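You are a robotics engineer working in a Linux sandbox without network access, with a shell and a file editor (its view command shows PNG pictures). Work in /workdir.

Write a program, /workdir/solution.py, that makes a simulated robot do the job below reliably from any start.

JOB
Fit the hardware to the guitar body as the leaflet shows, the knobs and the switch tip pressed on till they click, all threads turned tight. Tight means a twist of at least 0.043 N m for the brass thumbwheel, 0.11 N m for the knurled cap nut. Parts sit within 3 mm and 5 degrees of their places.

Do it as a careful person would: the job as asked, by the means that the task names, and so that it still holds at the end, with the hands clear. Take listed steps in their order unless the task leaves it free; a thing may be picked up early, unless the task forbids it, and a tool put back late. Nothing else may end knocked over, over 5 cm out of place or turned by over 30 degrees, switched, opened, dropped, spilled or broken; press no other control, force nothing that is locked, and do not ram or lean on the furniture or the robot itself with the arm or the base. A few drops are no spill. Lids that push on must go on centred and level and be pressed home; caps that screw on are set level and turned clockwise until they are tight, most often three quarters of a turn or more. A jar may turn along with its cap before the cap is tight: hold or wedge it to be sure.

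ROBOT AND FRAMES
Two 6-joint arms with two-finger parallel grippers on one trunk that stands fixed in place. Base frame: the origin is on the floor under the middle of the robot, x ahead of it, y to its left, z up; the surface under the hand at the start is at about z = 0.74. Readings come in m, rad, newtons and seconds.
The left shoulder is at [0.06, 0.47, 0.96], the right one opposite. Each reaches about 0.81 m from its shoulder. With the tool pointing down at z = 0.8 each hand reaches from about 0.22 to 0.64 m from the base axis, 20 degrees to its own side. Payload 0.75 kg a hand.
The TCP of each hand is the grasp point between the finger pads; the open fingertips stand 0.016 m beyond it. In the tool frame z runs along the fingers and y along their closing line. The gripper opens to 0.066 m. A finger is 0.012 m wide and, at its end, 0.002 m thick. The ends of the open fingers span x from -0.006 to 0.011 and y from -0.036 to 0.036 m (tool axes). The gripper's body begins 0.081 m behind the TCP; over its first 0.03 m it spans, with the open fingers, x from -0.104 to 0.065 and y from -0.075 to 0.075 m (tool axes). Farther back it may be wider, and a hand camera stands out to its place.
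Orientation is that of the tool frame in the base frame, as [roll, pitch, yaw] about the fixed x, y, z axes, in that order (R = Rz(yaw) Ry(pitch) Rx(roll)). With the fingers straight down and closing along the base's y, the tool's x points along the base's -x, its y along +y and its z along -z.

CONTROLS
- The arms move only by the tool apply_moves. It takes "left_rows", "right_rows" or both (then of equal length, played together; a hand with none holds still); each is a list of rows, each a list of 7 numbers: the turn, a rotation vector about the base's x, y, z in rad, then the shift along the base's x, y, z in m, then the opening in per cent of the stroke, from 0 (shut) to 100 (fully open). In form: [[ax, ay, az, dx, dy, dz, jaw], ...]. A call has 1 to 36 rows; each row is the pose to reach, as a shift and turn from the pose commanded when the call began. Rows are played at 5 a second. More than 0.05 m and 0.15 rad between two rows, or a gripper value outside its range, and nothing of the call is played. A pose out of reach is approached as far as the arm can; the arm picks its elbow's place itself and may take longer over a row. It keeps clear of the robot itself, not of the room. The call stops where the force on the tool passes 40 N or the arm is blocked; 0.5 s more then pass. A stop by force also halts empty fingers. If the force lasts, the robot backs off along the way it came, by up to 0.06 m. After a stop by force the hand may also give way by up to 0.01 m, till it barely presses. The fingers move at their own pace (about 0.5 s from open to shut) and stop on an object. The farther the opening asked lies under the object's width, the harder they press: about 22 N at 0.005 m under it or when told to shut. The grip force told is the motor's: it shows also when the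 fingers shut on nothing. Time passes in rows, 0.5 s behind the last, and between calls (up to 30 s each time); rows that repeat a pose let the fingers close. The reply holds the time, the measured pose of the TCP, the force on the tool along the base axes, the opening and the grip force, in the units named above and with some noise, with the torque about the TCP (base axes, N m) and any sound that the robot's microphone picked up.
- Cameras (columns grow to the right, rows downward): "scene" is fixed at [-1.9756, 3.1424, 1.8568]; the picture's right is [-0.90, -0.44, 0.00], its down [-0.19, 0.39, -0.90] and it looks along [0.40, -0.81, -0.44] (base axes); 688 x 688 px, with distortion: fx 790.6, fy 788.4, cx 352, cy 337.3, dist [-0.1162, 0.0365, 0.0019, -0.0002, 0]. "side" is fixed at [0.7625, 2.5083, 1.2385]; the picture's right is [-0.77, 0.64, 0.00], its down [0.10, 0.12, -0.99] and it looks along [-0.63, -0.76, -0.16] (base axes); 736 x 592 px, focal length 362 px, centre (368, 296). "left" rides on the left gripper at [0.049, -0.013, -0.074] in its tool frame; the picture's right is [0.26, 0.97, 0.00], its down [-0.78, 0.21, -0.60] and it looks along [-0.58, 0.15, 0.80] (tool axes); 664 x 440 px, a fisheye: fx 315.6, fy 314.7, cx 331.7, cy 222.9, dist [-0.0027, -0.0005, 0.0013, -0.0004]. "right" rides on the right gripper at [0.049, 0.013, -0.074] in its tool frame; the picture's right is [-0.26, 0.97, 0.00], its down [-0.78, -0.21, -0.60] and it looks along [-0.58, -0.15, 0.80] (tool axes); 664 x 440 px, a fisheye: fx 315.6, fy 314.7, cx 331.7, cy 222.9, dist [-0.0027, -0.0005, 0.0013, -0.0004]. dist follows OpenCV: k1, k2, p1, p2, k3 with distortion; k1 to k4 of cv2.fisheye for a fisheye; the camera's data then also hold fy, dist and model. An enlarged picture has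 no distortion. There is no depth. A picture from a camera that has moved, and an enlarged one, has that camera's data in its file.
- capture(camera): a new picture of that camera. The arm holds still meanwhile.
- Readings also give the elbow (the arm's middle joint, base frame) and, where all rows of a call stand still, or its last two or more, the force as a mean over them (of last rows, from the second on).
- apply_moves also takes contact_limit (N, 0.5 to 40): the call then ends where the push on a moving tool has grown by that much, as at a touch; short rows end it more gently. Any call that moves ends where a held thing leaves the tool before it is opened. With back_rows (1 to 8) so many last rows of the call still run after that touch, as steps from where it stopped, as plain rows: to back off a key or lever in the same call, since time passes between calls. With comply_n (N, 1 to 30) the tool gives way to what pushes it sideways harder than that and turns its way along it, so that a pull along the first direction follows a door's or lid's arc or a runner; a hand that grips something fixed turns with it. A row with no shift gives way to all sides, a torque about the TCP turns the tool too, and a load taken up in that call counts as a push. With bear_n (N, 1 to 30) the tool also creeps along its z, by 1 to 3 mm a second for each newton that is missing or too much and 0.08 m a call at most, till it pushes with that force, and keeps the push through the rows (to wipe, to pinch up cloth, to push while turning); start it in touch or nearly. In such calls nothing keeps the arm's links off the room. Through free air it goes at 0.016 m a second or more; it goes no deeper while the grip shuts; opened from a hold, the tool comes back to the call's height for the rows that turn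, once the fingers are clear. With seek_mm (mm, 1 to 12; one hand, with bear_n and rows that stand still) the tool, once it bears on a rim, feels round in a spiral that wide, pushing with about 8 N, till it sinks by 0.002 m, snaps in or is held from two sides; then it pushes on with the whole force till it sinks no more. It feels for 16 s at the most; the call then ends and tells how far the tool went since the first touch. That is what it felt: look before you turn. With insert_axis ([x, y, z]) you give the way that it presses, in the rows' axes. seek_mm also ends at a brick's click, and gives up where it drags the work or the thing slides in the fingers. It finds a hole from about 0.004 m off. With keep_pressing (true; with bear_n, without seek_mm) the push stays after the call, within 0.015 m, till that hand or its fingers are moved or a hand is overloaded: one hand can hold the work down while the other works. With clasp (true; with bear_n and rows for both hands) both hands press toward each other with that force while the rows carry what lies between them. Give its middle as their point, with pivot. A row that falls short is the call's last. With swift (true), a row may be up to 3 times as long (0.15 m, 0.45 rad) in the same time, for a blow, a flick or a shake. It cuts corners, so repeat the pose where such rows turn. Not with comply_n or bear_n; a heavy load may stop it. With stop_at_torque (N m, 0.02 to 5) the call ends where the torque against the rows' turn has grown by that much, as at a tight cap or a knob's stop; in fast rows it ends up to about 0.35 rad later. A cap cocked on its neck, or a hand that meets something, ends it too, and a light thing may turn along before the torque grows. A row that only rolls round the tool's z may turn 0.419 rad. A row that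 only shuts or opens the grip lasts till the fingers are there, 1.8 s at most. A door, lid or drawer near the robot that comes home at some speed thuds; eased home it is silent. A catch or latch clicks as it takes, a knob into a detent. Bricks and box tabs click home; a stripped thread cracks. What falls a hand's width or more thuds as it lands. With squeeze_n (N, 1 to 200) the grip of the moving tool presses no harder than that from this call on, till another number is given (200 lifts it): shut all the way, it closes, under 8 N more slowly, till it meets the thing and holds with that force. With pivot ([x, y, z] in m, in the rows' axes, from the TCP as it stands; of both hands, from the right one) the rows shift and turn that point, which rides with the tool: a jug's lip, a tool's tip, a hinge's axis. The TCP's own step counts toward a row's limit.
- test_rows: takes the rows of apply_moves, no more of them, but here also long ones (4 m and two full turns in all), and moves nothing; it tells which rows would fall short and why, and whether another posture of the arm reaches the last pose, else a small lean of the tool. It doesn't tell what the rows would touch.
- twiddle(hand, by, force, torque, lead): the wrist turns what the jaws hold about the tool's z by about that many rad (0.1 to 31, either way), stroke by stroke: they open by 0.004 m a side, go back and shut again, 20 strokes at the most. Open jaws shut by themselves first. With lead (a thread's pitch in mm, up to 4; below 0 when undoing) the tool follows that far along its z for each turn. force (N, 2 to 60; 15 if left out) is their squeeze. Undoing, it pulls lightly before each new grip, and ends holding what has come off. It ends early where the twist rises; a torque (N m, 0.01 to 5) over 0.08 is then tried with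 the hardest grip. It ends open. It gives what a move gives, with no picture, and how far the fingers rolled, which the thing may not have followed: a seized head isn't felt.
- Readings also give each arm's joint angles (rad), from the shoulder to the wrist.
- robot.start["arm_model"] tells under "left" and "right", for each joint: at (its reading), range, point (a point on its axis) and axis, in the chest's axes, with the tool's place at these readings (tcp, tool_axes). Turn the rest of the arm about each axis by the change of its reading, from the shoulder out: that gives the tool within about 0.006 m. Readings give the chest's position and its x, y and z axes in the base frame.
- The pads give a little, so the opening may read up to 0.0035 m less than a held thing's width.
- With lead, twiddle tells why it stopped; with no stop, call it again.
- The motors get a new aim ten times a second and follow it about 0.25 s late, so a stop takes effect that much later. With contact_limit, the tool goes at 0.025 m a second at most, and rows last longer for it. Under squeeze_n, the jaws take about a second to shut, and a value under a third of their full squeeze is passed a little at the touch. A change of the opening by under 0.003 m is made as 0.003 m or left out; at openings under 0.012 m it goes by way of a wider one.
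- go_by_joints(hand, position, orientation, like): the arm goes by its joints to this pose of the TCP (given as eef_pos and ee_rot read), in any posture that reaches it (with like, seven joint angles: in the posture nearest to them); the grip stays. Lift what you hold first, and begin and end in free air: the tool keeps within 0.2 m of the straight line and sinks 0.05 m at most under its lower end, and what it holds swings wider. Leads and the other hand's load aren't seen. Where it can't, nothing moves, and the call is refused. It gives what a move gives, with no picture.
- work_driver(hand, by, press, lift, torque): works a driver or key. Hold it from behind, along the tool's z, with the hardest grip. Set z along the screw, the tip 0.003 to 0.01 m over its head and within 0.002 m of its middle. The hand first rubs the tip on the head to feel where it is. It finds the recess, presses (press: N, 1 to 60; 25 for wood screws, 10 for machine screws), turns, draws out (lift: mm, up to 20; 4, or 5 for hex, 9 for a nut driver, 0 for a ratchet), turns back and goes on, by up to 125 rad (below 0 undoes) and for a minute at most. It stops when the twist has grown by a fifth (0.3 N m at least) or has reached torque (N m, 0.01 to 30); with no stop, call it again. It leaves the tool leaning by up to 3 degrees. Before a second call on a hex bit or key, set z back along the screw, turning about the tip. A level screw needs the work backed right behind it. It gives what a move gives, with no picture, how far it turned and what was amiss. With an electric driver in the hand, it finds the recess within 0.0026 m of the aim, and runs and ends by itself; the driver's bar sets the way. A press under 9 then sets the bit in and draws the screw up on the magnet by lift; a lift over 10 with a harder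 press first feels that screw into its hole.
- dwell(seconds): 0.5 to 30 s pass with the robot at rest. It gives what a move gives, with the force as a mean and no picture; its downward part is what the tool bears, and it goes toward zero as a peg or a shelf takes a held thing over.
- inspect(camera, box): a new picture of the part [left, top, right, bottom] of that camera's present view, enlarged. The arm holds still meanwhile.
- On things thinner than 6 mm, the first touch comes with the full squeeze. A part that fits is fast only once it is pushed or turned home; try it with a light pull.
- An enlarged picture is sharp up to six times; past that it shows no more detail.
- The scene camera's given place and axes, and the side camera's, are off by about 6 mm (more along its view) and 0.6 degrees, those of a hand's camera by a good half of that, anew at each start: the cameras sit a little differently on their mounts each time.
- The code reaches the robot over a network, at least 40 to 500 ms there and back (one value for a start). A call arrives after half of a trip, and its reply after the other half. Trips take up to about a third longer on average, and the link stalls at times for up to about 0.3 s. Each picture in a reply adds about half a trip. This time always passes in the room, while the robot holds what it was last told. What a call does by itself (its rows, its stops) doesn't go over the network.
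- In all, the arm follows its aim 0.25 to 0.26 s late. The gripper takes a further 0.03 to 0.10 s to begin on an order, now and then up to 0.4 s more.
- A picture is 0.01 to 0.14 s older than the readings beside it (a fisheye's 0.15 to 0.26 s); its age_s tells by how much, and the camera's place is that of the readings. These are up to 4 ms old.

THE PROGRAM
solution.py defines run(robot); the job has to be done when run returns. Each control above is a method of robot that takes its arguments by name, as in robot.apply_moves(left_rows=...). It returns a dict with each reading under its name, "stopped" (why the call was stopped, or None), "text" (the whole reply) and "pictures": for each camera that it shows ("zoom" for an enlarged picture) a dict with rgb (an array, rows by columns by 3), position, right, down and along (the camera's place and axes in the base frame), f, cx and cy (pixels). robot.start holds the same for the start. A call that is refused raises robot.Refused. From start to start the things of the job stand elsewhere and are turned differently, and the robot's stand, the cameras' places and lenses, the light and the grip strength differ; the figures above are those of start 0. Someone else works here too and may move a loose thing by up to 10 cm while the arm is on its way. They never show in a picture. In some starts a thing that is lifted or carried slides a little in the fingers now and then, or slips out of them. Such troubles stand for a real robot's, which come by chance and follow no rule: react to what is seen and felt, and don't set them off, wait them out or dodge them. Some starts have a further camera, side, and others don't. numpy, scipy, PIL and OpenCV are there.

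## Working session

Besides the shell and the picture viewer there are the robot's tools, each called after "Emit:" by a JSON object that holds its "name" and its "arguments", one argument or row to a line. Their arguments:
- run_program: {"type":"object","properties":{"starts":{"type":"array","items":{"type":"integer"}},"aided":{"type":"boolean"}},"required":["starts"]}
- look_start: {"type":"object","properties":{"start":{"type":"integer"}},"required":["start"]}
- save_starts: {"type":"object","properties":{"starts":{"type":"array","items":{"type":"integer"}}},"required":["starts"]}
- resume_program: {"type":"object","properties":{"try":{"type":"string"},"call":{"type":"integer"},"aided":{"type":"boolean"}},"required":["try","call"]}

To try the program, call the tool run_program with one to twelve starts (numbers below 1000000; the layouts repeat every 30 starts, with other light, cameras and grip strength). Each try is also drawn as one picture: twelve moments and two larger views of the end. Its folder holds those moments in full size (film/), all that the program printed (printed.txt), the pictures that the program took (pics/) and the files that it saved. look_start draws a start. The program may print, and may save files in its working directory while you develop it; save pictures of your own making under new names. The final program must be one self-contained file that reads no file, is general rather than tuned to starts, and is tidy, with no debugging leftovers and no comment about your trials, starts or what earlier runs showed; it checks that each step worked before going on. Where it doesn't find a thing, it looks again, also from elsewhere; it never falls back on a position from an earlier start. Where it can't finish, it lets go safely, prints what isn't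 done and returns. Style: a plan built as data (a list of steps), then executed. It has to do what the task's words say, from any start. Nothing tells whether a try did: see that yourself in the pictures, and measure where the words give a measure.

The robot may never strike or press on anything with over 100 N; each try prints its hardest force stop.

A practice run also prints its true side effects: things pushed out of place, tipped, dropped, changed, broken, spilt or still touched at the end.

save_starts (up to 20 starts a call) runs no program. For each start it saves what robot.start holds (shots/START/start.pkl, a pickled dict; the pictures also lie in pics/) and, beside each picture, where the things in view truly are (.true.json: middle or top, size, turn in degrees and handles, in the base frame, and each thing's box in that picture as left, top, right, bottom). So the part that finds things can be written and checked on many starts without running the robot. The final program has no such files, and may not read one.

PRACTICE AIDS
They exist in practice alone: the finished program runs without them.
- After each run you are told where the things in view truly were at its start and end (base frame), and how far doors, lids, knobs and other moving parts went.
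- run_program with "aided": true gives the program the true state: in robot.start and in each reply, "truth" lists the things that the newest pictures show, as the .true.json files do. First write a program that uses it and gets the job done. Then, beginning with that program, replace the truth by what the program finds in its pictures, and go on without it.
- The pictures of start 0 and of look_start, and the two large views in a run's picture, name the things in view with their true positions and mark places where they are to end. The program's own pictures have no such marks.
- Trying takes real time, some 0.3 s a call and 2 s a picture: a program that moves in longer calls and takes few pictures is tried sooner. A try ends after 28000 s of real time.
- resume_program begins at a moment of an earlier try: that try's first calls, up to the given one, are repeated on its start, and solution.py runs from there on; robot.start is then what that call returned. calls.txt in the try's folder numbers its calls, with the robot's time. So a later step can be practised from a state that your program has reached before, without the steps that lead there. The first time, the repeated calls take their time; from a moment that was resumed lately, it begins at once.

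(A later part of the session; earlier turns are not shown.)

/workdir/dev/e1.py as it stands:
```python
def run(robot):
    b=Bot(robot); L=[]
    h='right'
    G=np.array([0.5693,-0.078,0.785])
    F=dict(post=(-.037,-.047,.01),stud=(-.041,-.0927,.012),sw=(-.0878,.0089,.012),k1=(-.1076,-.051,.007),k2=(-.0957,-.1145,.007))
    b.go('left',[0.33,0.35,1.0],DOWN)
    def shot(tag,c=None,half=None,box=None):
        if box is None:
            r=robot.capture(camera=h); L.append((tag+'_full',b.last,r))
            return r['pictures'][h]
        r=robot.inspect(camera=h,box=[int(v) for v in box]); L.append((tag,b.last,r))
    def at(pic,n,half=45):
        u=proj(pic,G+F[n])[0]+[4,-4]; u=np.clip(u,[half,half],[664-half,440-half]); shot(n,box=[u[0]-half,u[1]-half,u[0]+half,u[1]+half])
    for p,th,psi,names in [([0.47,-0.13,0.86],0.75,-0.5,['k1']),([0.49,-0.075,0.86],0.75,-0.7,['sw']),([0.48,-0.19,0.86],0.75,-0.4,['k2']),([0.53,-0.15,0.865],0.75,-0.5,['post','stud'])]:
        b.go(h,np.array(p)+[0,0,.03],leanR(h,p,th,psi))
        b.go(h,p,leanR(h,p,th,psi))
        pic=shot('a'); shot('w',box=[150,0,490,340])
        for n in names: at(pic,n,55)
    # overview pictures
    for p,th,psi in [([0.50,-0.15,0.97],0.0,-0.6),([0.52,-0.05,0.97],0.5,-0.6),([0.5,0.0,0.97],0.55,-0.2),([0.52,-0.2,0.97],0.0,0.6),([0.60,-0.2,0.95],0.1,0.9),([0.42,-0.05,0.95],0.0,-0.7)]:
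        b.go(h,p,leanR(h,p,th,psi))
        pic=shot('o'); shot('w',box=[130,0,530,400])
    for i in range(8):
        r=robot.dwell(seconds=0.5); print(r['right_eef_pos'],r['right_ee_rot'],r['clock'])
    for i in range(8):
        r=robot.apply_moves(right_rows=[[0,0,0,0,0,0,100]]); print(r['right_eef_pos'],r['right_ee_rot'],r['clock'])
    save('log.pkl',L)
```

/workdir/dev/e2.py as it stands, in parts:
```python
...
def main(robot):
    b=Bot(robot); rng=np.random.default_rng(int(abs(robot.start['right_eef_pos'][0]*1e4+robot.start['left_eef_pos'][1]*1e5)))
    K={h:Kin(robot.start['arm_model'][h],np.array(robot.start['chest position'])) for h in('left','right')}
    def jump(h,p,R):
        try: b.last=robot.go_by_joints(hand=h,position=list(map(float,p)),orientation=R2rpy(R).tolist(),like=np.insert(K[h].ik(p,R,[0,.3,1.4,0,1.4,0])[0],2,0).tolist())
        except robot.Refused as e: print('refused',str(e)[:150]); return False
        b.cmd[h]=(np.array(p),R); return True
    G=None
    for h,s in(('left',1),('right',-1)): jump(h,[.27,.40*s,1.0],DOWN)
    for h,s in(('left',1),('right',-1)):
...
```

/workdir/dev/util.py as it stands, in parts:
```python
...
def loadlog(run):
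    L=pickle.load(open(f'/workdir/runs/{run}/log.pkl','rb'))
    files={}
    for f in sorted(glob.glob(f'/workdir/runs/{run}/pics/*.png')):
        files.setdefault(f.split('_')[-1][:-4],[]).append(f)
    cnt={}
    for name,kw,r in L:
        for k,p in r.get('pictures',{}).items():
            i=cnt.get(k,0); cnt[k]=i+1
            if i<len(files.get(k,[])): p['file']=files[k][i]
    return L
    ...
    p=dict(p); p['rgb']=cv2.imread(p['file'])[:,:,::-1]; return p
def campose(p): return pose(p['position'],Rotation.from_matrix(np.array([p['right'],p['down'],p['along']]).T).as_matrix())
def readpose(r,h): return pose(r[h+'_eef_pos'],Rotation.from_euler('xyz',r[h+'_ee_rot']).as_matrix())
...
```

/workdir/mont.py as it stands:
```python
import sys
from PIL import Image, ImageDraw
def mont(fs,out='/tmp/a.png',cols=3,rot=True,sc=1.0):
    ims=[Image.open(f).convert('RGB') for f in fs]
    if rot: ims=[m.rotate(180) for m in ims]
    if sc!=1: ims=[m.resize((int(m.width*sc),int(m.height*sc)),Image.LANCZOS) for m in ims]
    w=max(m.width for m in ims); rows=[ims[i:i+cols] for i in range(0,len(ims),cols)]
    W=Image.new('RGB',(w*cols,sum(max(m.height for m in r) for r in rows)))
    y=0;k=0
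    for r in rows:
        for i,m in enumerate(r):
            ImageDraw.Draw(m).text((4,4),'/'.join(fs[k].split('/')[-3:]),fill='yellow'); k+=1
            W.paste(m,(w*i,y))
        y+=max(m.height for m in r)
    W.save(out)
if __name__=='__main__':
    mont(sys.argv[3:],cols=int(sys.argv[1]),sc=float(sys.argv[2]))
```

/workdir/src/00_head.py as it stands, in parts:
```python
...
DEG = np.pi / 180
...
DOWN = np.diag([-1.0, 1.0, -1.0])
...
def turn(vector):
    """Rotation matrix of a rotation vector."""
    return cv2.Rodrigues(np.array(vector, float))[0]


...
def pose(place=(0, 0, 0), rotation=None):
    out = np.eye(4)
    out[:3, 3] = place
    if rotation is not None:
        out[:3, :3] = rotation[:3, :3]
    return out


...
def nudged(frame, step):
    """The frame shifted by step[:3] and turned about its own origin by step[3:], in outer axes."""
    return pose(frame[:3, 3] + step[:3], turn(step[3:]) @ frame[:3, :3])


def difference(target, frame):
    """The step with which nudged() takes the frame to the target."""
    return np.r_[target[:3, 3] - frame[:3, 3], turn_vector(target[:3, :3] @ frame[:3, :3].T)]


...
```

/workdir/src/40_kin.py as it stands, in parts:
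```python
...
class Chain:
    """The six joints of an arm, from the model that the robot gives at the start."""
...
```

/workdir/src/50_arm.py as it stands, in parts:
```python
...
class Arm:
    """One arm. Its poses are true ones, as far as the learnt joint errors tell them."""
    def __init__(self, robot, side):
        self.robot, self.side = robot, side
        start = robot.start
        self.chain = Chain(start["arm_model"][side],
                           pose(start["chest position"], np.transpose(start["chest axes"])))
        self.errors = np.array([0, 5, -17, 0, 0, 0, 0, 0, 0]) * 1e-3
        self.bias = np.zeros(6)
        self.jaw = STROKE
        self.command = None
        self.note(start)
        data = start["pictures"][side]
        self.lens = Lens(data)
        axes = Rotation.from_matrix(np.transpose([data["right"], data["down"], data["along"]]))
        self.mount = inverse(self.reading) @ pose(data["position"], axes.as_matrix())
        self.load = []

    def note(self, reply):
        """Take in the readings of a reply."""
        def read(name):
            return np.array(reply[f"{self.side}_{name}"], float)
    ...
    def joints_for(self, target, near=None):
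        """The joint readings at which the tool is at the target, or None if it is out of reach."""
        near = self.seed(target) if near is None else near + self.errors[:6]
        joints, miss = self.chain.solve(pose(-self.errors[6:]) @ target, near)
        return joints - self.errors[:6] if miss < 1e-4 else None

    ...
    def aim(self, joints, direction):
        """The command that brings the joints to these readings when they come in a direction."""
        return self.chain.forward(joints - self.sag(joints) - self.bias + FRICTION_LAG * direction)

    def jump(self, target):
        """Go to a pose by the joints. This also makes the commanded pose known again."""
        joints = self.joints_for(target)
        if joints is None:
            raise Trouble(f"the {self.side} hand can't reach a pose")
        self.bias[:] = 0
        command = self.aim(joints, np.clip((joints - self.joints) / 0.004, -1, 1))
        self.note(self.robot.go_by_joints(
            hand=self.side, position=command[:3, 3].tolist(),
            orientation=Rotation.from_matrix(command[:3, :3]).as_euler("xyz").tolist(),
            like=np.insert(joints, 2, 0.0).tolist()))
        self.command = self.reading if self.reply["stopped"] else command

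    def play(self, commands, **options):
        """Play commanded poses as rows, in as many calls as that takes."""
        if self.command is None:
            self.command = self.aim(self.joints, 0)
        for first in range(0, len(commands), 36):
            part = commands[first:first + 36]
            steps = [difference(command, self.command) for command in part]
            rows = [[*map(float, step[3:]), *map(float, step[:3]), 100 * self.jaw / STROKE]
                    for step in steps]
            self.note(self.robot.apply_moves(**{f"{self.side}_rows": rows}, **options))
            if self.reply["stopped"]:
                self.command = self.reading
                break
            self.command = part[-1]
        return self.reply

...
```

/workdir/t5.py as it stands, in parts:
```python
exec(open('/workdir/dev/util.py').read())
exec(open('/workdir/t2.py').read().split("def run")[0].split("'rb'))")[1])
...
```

View /tmp/a.png

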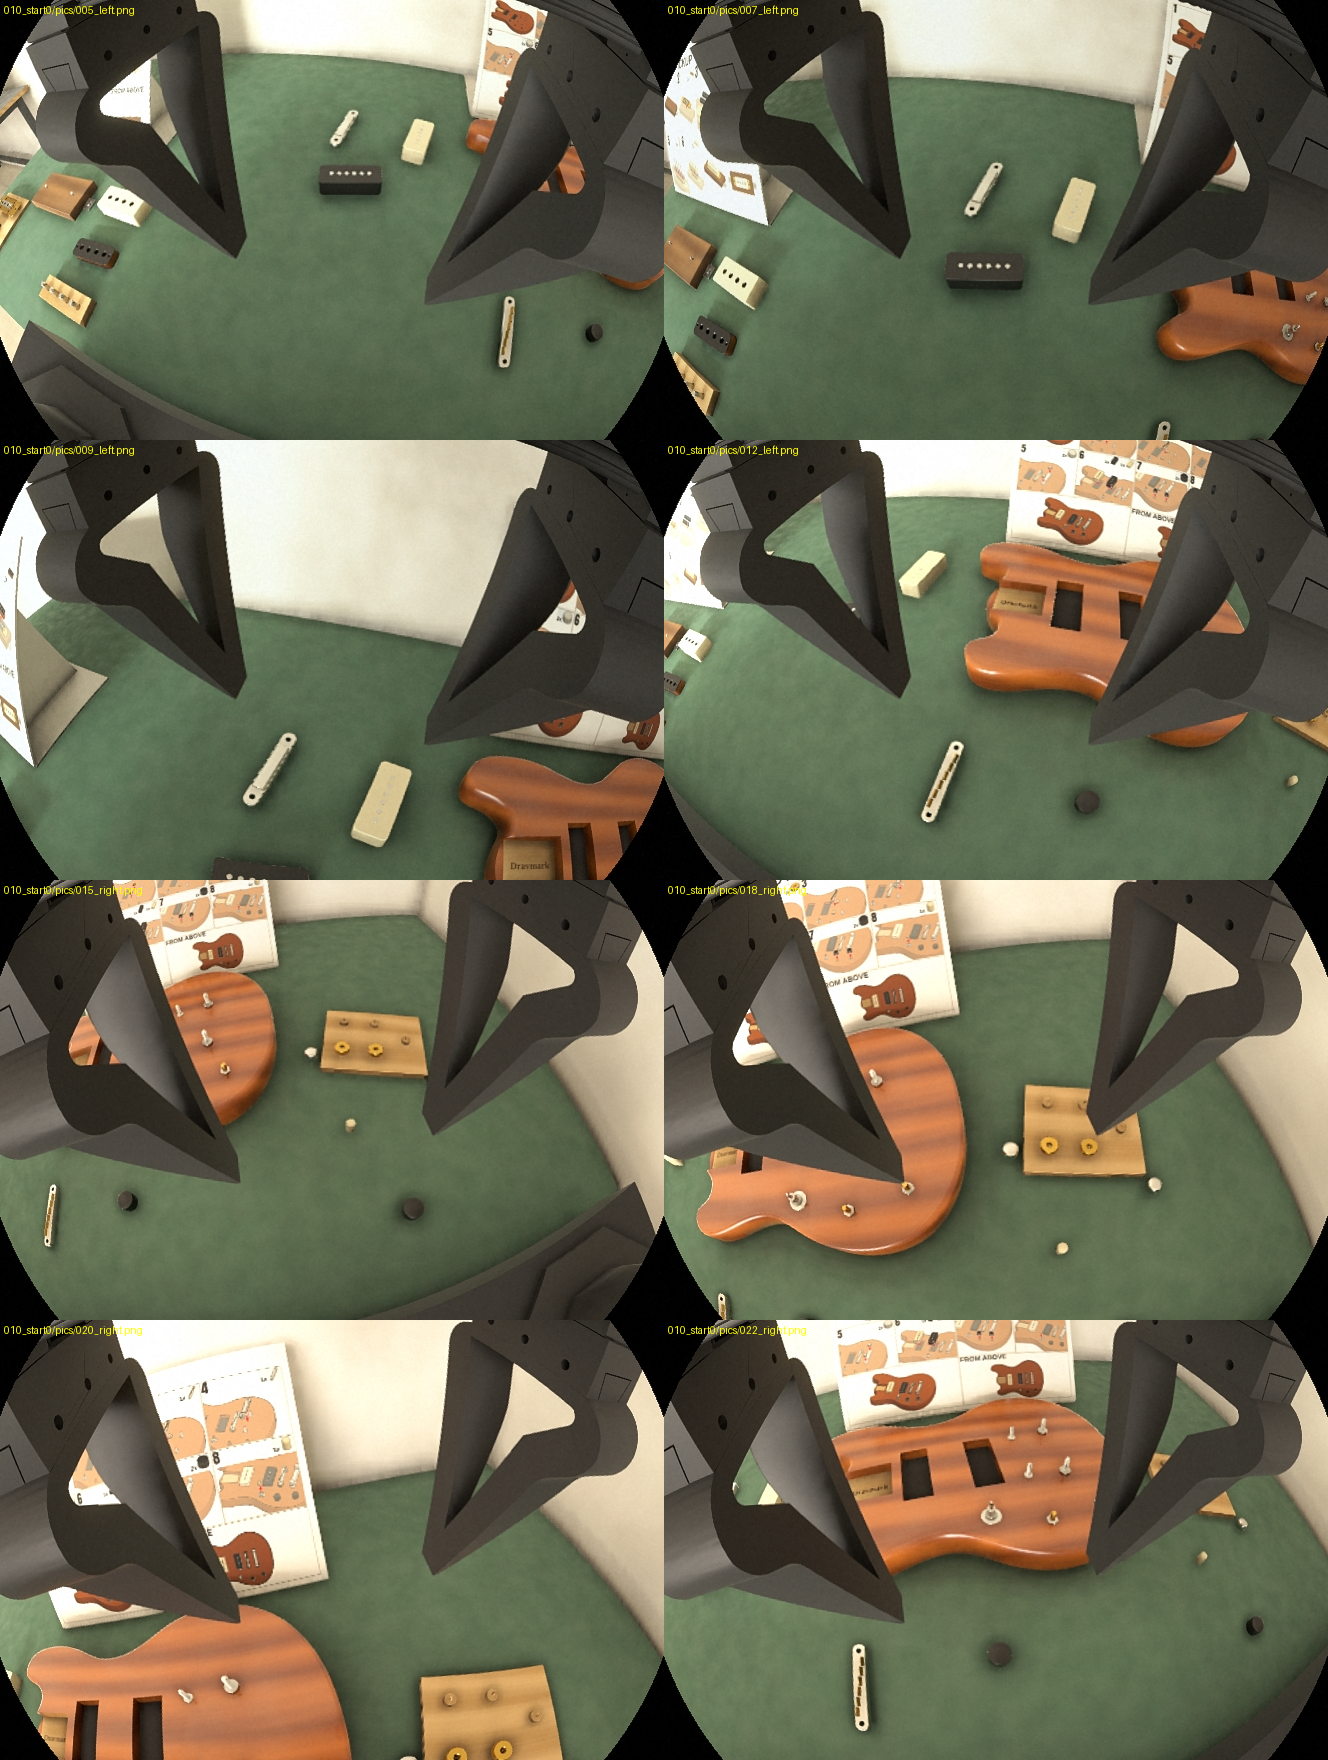

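```bash
cd /workdir && cat > t6.py <<'E'
exec(open('dev/util.py').read())
for run in ('013_start120','013_start60','013_start150'):
    L=loadlog(run); S=L[0][2]
    ch=Chain(S['arm_model']['right'],pose(S['chest position'],np.transpose(S['chest axes'])))
    class R: start=S
    for p in S['pictures'].values(): p['rgb']=np.zeros((440,664,3))
    a=Arm(R,'right'); cmd=None; show=0; shown=0
    print(run)
    for i,(n,kw,r) in enumerate(L):
        if 'right_eef_pos' not in r or n in('capture','inspect'): continue
        a.note(r)
        if n=='go_by_joints' and kw['hand']=='right': cmd=pose(kw['position'],Rotation.from_euler('xyz',kw['orientation']).as_matrix())
        elif n=='apply_moves' and 'right_rows' in kw:
            row=np.array(kw['right_rows'][-1]); 
            if cmd is not None: cmd=nudged(cmd,np.r_[row[3:6],row[:3]])
        if r.get('stopped'):
            cmd=a.aim(a.joints,0); show=14; shown+=1
            if shown<3: print('   STOP',r['text'][:400].replace('\n',' | ') if 0 else r['stopped'])
        if show and cmd is not None and shown<3:
            show-=1; print(i,n,{k:v for k,v in kw.items() if 'rows' not in k and k not in('position','orientation','like')},(difference(cmd,a.aim(a.joints,0))*1000).round(1),np.round(a.force,1))
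E
python3 t6.py
```

```text
013_start120
   STOP stopped in row 3 (right hand): the force on the tool passed its limit at 46 N (the readings are from after the stop); the commanded pose is now the measured one
42 apply_moves {} [0. 0. 0. 0. 0. 0.] [-1.  -1.5  2. ]
44 apply_moves {} [ -0.3  -0.2 -14.8   0.5   2.8   0.2] [-7.  -4.6 17.5]
46 apply_moves {} [  0.3  -6.  -15.5 -16.8  11.6  -6.5] [-4.  -1.2 12.2]
47 apply_moves {} [  2.4   0.5  11.7  12.2 -17.3  -2. ] [ 0.  -0.2 -1.8]
49 go_by_joints {'hand': 'right'} [-1.3 -2.4  1.4  3.7  0.1 -8. ] [ 2.1  1.1 -1. ]
50 apply_moves {} [ 0.6 -0.1  0.3 -4.1 -0.3 -2.2] [-0.3  0.  -1.2]
51 apply_moves {} [-3.3 -2.5 -5.  -9.5 15.7 -2.8] [-0.7  0.8  1.6]
53 apply_moves {} [ 1.3 -0.2 -3.2 -2.3 -1.5 -4. ] [-2.6 -0.8  1.8]
54 apply_moves {'squeeze_n': 200} [ 0.5  0.1  0.2  2.3 -2.9 -1.3] [ 0.7 -1.1  0.7]
55 apply_moves {} [  1.8   0.7   4.5   5.6 -17.5  -4. ] [ 1.1 -0.3 -2.4]
57 go_by_joints {'hand': 'right'} [-0.5  1.5 -6.1 -3.2  6.5  1.2] [-5.2 -6.7 -1.2]
58 apply_moves {} [ -0.7  -3.9  -9.6 -14.3  15.3   2.3] [1.3 0.9 0.9]
60 apply_moves {} [ -3.6  -0.7 -10.9 -15.3  12.4   7.6] [0.6 0.8 2.6]
61 apply_moves {} [-3.1  1.3 -5.5 -4.4  4.9  3.1] [1.5 1.4 0.7]
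   STOP stopped in row 2 (right hand): the force on the tool passed its limit at 43 N (the readings are from after the stop); the commanded pose is now the measured one
77 apply_moves {} [0. 0. 0. 0. 0. 0.] [-5.  -4.2 -0.1]
79 apply_moves {} [-0.6 -0.9  0.  -4.5  3.  -0.1] [ 1.   1.4 -0.1]
80 apply_moves {} [  1.6   1.8  17.   13.1 -14.3   5.2] [-0.1  0.3 -1.8]
013_start60
   STOP stopped in row 24 (right hand): the torque grew by the amount asked; the commanded pose is now the measured one
73 apply_moves {'stop_at_torque': 0.05} [0. 0. 0. 0. 0. 0.] [-4.8 -3.8  0.3]
74 apply_moves {} [  3.6   3.3  14.9  18.3 -21.9  -8.6] [-0.5  0.7 -2. ]
76 apply_moves {} [-0.5  1.2 -3.2 -3.4  8.7  0.9] [-6.7 -5.  -0.8]
77 apply_moves {} [-1.2  2.1  9.8  8.9 -3.9 -8. ] [ 8.7  5.4 -0.3]
78 apply_moves {} [-0.9  2.1  9.3  7.  -3.3 -9.4] [ 8.   5.8 -1. ]
79 apply_moves {} [-1.1  2.1  9.9  8.2 -5.9 -9. ] [ 8.   4.8 -1.1]
80 apply_moves {'squeeze_n': 200} [  0.5  -0.    8.1   2.2   0.7 -13. ] [ 6.4  5.5 -0.3]
81 apply_moves {'stop_at_torque': 0.05} [ -1.3   1.4  -3.4  -8.1   7.9 -12.2] [-3.5 -3.3 -0.6]
82 apply_moves {'stop_at_torque': 0.05} [  0.5  -2.3  -2.9  -4.7  15.1 -18.9] [1.1 1.4 0.6]
83 apply_moves {} [  1.7  -2.1   0.4  -5.6   7.  -14.3] [-3.4 -2.8 -1. ]
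85 apply_moves {} [-1.1  1.5 -3.8 -2.6  8.5 -0.9] [-4.3 -3.3  0.9]
86 apply_moves {} [ -1.5   2.4   9.5   5.8  -1.1 -12.8] [ 8.1  5.5 -1.4]
87 apply_moves {} [ -1.7   2.2   8.4   7.2  -0.  -10.7] [ 6.8  5.8 -0.4]
88 apply_moves {} [  0.    1.2   9.1   8.7  -2.9 -12.7] [ 8.4  6.6 -2.1]
013_start150
   STOP stopped in row 24 (right hand): the torque grew by the amount asked; the commanded pose is now the measured one
80 apply_moves {'stop_at_torque': 0.08} [0. 0. 0. 0. 0. 0.] [-4.9 -4.1 -0.1]
81 apply_moves {} [  3.    1.4   9.4  10.1 -10.1 -12. ] [ 3.9  2.3 -1. ]
83 apply_moves {} [-0.8  1.4 -3.8 -3.4  8.6  2.9] [-6.2 -5.8  0.3]
84 apply_moves {} [-1.1  3.   8.   2.8 -4.8 -4.1] [ 7.9  5.1 -1.6]
85 apply_moves {} [ 0.1  2.3  9.1  7.4 -7.4 -9.4] [ 7.3  6.1 -1.5]
86 apply_moves {} [ -0.5   2.6  10.8   7.9  -0.8 -11.3] [ 7.1  5.1 -0.8]
87 apply_moves {'squeeze_n': 200} [  0.6  -0.3   6.1   2.5   4.4 -13.3] [ 6.   3.9 -0.2]
88 apply_moves {'stop_at_torque': 0.08} [ -1.9   1.9  -3.1  -6.5   2.4 -12.2] [-6.9 -4.3  0.3]
89 apply_moves {'stop_at_torque': 0.08} [  0.2  -2.5  -3.2  -7.5  12.5 -20.3] [3.7 3.2 0.1]
90 apply_moves {} [ 0.7 -2.2 -1.2 -7.8 11.  -8.4] [-0.2  0.4 -0.8]
92 apply_moves {} [-1.9 -0.9 -3.2 -8.1 13.7  0.5] [ 0.  -0.2  0.8]
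93 apply_moves {} [-2.3  2.   8.7  4.6 -5.  -1. ] [ 8.8  5.1 -0.8]
94 apply_moves {} [-1.7  3.2  9.2  6.7 -6.2 -6.8] [ 7.4  4.6 -2.1]
95 apply_moves {} [-2.4  2.7  8.6  9.2 -1.6 -4.7] [ 7.4  5.3 -1.7]
```

```bash
cd /workdir && for r in 007_start0 007_start2 007_start9 007_start10 011_start0 012_start0; do echo $r $(ls runs/$r/pics/*zoom.png | wc -l); done; python3 mont.py 6 0.4 runs/007_start0/pics/*zoom.png; python3 -c "
from PIL import Image; print(Image.open('/tmp/a.png').size)"
```

```text
007_start0 5
007_start2 5
007_start9 5
007_start10 5
011_start0 14
012_start0 4
(1590, 265)
```

View /tmp/a.png

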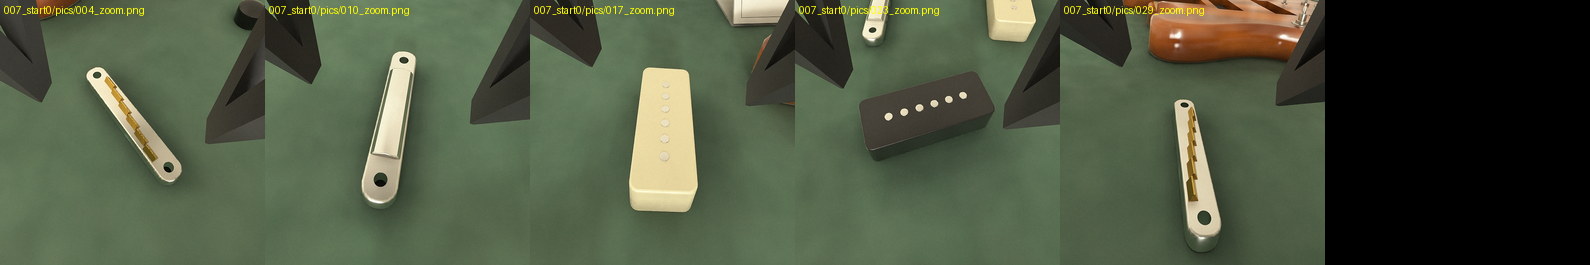

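```bash
cd /workdir && python3 mont.py 6 0.42 runs/007_start{2,9,10}/pics/*zoom.png runs/011_start0/pics/*zoom.png
```

```text
(no output)
```

View /tmp/a.png

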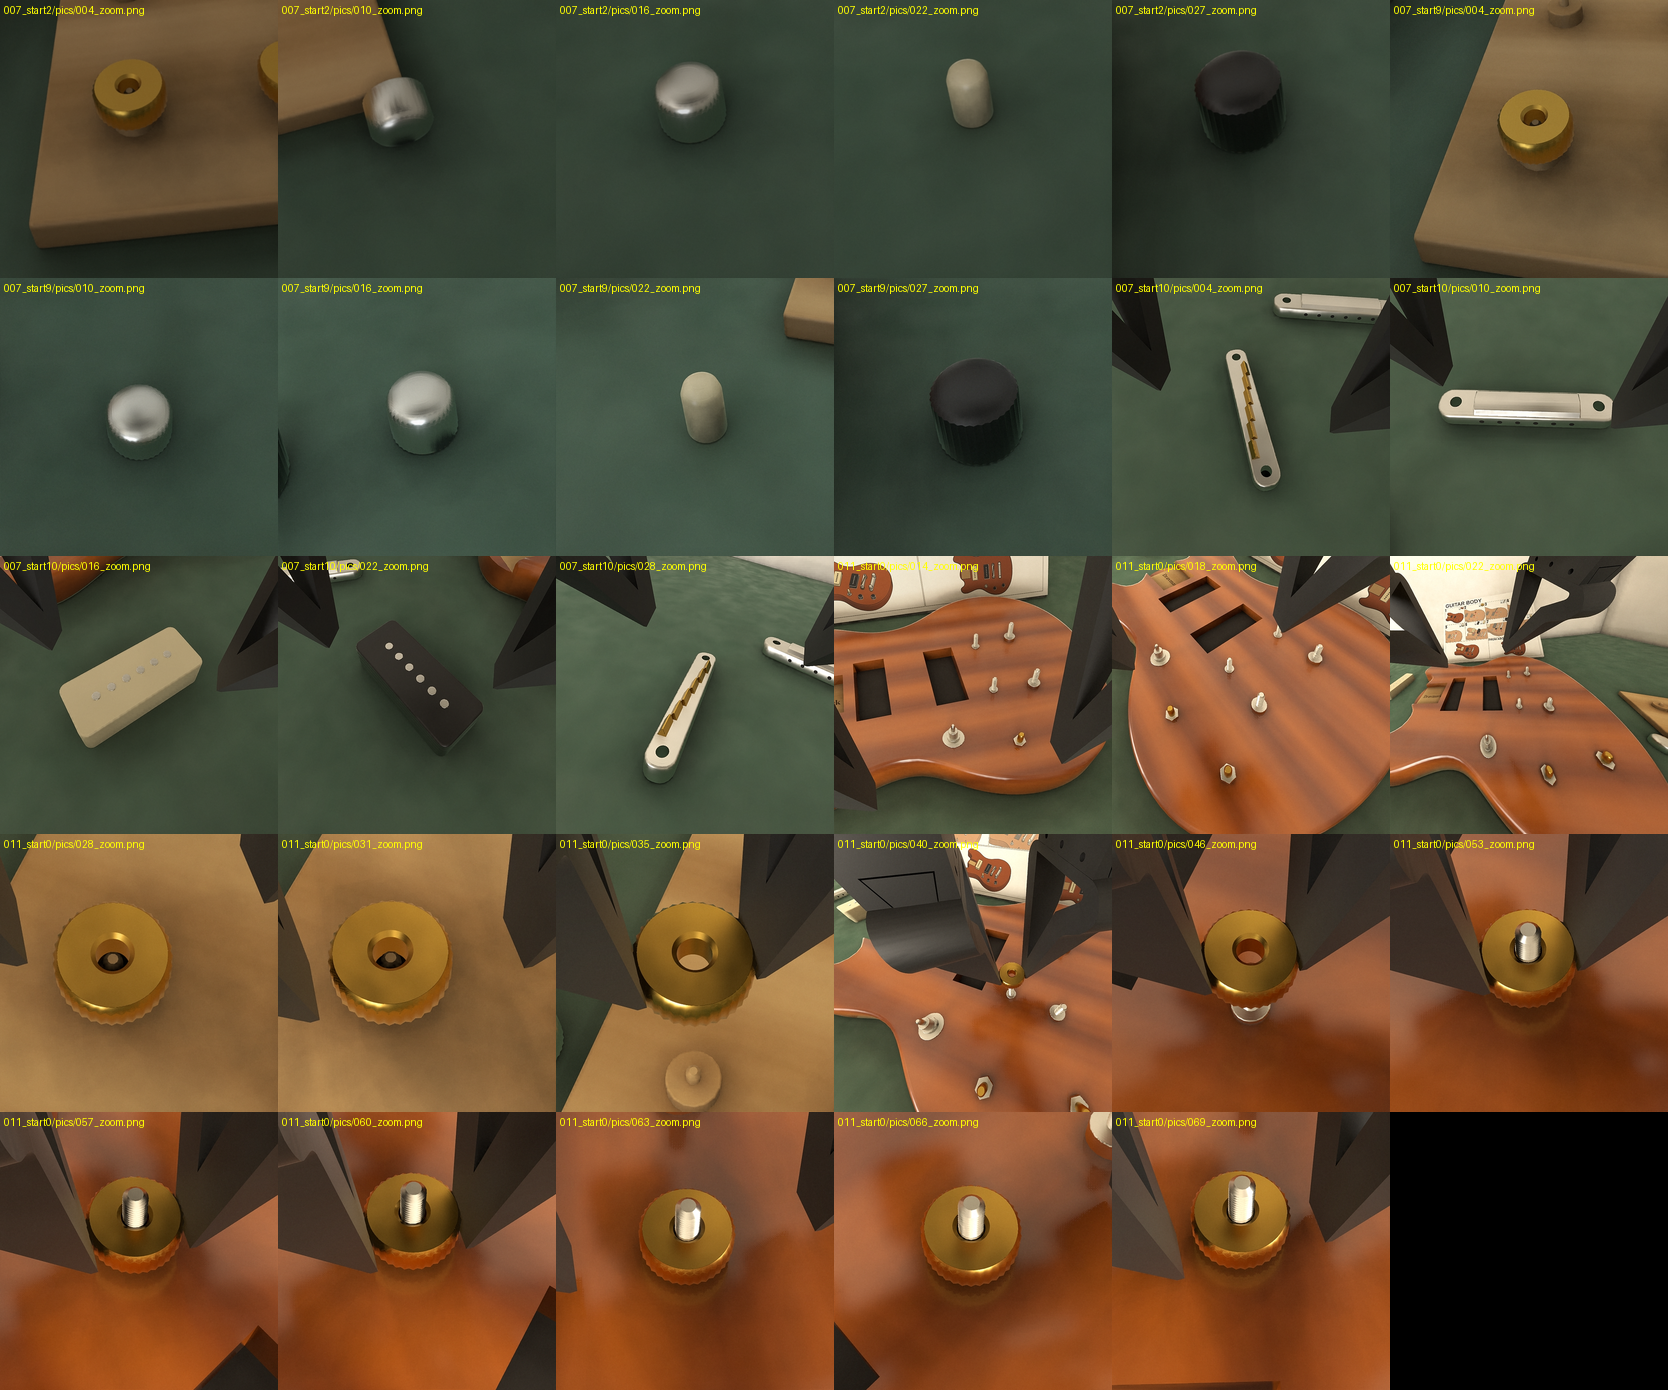

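```bash
cd /workdir && for s in 60 150; do echo == $s; grep -E "^sq|^    " runs/013_start$s/printed.txt | tail -16 | cut -c1-250; done; tail -5 runs/013_start60/printed.txt | cut -c1-600; grep -il "crack" runs/013*/printed.txt runs/013*/calls.txt
```

```text
== 60
sq 200 turned 5.59 lag 6 t130 tool [ 531.3 -129.9  798.9] [  -0.4   -0.2 -122.9] F [1.7 0.8 0.3] [0.01, 0.01, 0.1] w 18.1 25.1  
    ([0.533, -0.13, 0.787], -124.0, 0, [0.784, 0.791]) ([0.567, -0.064, 0.773], -90.0, 0, [0.74, 0.806])
sq 200 turned 2.72 lag 2882 t144 tool [ 531.1 -129.9  798.5] [-0.3  0.2 41.9] F [-4.8 -3.8  0.3] [0.11, -0.09, -0.12] w 18.1 24.7 stopped in row 24 (right hand): the torque grew by the amount asked; the commanded pose is now the measured one 
    ([0.533, -0.13, 0.787], 86.0, 0, [0.784, 0.791]) ([0.567, -0.064, 0.773], -90.0, 0, [0.74, 0.806])
sq 200 turned 5.59 lag 6 t168 tool [ 536.1 -123.2  820.8] [  -1.2   -1.7 -122.3] F [1.1 1.4 0.6] [-0.03, 0.02, 0.05] w 0.0 19.0  
    ([0.533, -0.13, 0.787], 86.0, 0, [0.784, 0.791]) ([0.567, -0.064, 0.773], -90.0, 0, [0.74, 0.806])
sq 200 turned 5.60 lag -1 t193 tool [ 536.5 -122.9  823.2] [  -0.6   -1.6 -122.7] F [2.9 1.6 0.6] [-0.04, 0.0, 0.06] w 0.0 19.5  
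    ([0.533, -0.13, 0.787], 86.0, 0, [0.784, 0.791]) ([0.567, -0.064, 0.773], -90.0, 0, [0.74, 0.806])
sq 200 turned 5.60 lag -4 t219 tool [ 535.6 -122.1  827.1] [  -0.2   -1.6 -122.7] F [-6.1 -5.4  0.2] [0.05, 0.01, 0.06] w 0.0 19.5  
    ([0.533, -0.13, 0.787], 86.0, 0, [0.784, 0.791]) ([0.567, -0.064, 0.773], -90.0, 0, [0.74, 0.806])
sq 200 turned 1.01 lag -10 t230 tool [ 535.3 -131.5  811.8] [ -1.1  -1.7 -20.1] F [-6.7 -5.6 -0.8] [0.07, -0.08, 0.07] w 4.3 25.2  
    ([0.533, -0.13, 0.787], 86.0, 0, [0.784, 0.791]) ([0.567, -0.065, 0.773], -90.0, 0, [0.74, 0.806])
sq 200 turned 1.01 lag -13 t240 tool [ 534.6 -131.2  811.8] [ -1.2  -1.7 -20.2] F [-6.4 -5.6 -0.6] [0.07, -0.03, 0.11] w 4.3 25.0  
    ([0.533, -0.13, 0.787], 86.0, 0, [0.784, 0.791]) ([0.567, -0.064, 0.773], -90.0, 0, [0.74, 0.806])
sq 200 turned 1.01 lag -11 t250 tool [ 530.  -129.2  806.2] [ -1.8  -0.7 -19.8] F [-8.2 -6.2 -3.8] [0.27, -0.01, 0.02] w 4.4 25.0  
    ([0.533, -0.13, 0.787], 80.0, 0, [0.784, 0.791]) ([0.567, -0.064, 0.773], -90.0, 0, [0.74, 0.806])
== 150
sq 200 turned 5.59 lag 6 t148 tool [ 530.5 -130.9  800.3] [   0.     0.1 -123. ] F [-1.4 -0.7  1.4] [-0.04, -0.16, 0.04] w 18.2 32.9  
    ([0.533, -0.13, 0.787], -123.0, 0, [0.784, 0.791]) ([0.567, -0.064, 0.773], -90.0, 0, [0.74, 0.806])
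sq 200 turned 2.69 lag 2912 t166 tool [ 530.  -130.6  800.7] [ 0.1 -0.  43.6] F [-4.9 -4.1 -0.1] [0.08, -0.08, -0.1] w 17.8 32.3 stopped in row 24 (right hand): the torque grew by the amount asked; the commanded pose is now the measured one 
    ([0.533, -0.13, 0.787], 88.0, 0, [0.784, 0.791]) ([0.567, -0.064, 0.773], -90.0, 0, [0.74, 0.806])
sq 200 turned 5.60 lag 5 t190 tool [ 536.7 -123.1  821. ] [  -0.5   -0.8 -122.5] F [3.7 3.2 0.1] [-0.03, 0.04, 0.0] w 0.0 25.8  
    ([0.533, -0.13, 0.787], 88.0, 0, [0.784, 0.791]) ([0.567, -0.064, 0.773], -90.0, 0, [0.74, 0.806])
sq 200 turned 5.60 lag 0 t213 tool [ 536.  -122.8  823.4] [   0.    -1.  -122.6] F [-3.2 -2.1  0.5] [-0.06, 0.02, 0.04] w 0.0 26.0  
    ([0.533, -0.13, 0.787], 88.0, 0, [0.784, 0.791]) ([0.567, -0.064, 0.773], -90.0, 0, [0.74, 0.806])
sq 200 turned 5.60 lag -4 t237 tool [ 536.5 -122.   826.7] [   0.5   -1.1 -122.7] F [-3.8 -3.6  1. ] [-0.06, 0.02, -0.03] w 0.0 25.9  
    ([0.533, -0.13, 0.787], 88.0, 0, [0.784, 0.791]) ([0.567, -0.064, 0.773], -90.0, 0, [0.74, 0.806])
sq 200 turned 1.01 lag -14 t250 tool [ 536.5 -132.   813.2] [ -0.3  -2.1 -20.4] F [-5.6 -5.  -1.3] [0.0, -0.11, 0.08] w 4.2 32.9  
    ([0.533, -0.13, 0.787], 88.0, 0, [0.784, 0.791]) ([0.568, -0.064, 0.773], -90.0, 0, [0.74, 0.806])
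sq 200 turned 1.01 lag -14 t262 tool [ 531.5 -130.1  806.3] [ -0.9  -1.1 -20.2] F [-6.3 -4.7 -1.7] [0.17, -0.07, 0.1] w 4.2 32.8  
    ([0.533, -0.13, 0.787], 88.0, 0, [0.784, 0.791]) ([0.568, -0.064, 0.773], -90.0, 0, [0.74, 0.806])
sq 200 turned 1.00 lag -5 t274 tool [ 534.4 -131.1  809.8] [ -0.7  -1.1 -20. ] F [-5.7 -5.6 -0.1] [0.07, -0.12, 0.1] w 4.2 32.7  
    ([0.533, -0.13, 0.787], 88.0, 0, [0.784, 0.791]) ([0.568, -0.064, 0.773], -90.0, 0, [0.74, 0.806])
    ([0.533, -0.13, 0.787], 86.0, 0, [0.784, 0.791]) ([0.567, -0.065, 0.773], -90.0, 0, [0.74, 0.806])
sq 200 turned 1.01 lag -13 t240 tool [ 534.6 -131.2  811.8] [ -1.2  -1.7 -20.2] F [-6.4 -5.6 -0.6] [0.07, -0.03, 0.11] w 4.3 25.0  
    ([0.533, -0.13, 0.787], 86.0, 0, [0.784, 0.791]) ([0.567, -0.064, 0.773], -90.0, 0, [0.74, 0.806])
sq 200 turned 1.01 lag -11 t250 tool [ 530.  -129.2  806.2] [ -1.8  -0.7 -19.8] F [-8.2 -6.2 -3.8] [0.27, -0.01, 0.02] w 4.4 25.0  
    ([0.533, -0.13, 0.787], 80.0, 0, [0.784, 0.791]) ([0.567, -0.064, 0.773], -90.0, 0, [0.74, 0.806])
```

```bash
cd /workdir && cat > t7.py <<'E'
exec(open('dev/util.py').read())
L=loadlog('013_start60'); S=L[0][2]
for p in S['pictures'].values(): p['rgb']=np.zeros((440,664,3))
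class R: start=S
l=Arm(R,'left'); r=Arm(R,'right')
print(l.chain.limits, l.chain.shoulder)
def lean(p,th,az): return pose(p,turn(Z*az)@turn(-Y*th)@DOWN)
for z in(.755,.8,.85,.9):
  o=[]
  for th in(0,10,20,30,40,50):
    best=0
    for rad in np.arange(.5,.8,.004):
        az=.7; p=r.chain.shoulder+[rad*np.cos(az),rad*np.sin(az),0]; p[2]=z
        q=r.joints_for(lean(p,th*DEG,az))
        if q is None: break
        best=(round(rad,3),q[2].round(2))
    o.append(best)
  print(z,[(float(a),float(b)) for a,b in o])
for rad in(.2,.25,.3,.4,.5,.54,.56,.57,.58):
    p=r.chain.shoulder+[rad*np.cos(az),rad*np.sin(az),0]; p[2]=.8; print(rad,r.joints_for(lean(p,0,az)))
E
python3 t7.py
```

```text
[[-3.054  3.054]
 [-1.815  1.222]
 [ 0.035  3.107]
 [-3.054  3.054]
 [-1.833  2.199]
 [-3.054  3.054]] [0.06 0.47 0.96]
0.755 [(0.596, 0.57), (0.628, 0.62), (0.66, 0.64), (0.688, 0.69), (0.712, 0.73), (0.728, 0.8)]
0.8 [(0.6, 0.46), (0.636, 0.42), (0.668, 0.48), (0.7, 0.48), (0.724, 0.58), (0.744, 0.64)]
0.85 [(0.596, 0.41), (0.632, 0.38), (0.668, 0.33), (0.7, 0.39), (0.728, 0.46), (0.752, 0.51)]
0.9 [(0.588, 0.35), (0.624, 0.32), (0.66, 0.29), (0.692, 0.41), (0.724, 0.41), (0.752, 0.41)]
0.2 [ 0.7   -0.027  2.668 -0.     0.514 -0.001]
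0.25 [ 0.7    0.093  2.492 -0.     0.569 -0.001]
0.3 [ 0.7    0.207  2.308 -0.     0.639 -0.001]
0.4 [ 0.7    0.436  1.903 -0.     0.815 -0.001]
0.5 [ 0.7    0.702  1.404 -0.     1.049 -0.001]
0.54 [ 0.7    0.836  1.143 -0.     1.175 -0.001]
0.56 [ 0.7    0.918  0.983 -0.     1.253 -0.001]
0.57 [ 0.7    0.965  0.89  -0.     1.299 -0.001]
0.58 [ 0.7    1.019  0.783 -0.     1.352 -0.001]
```

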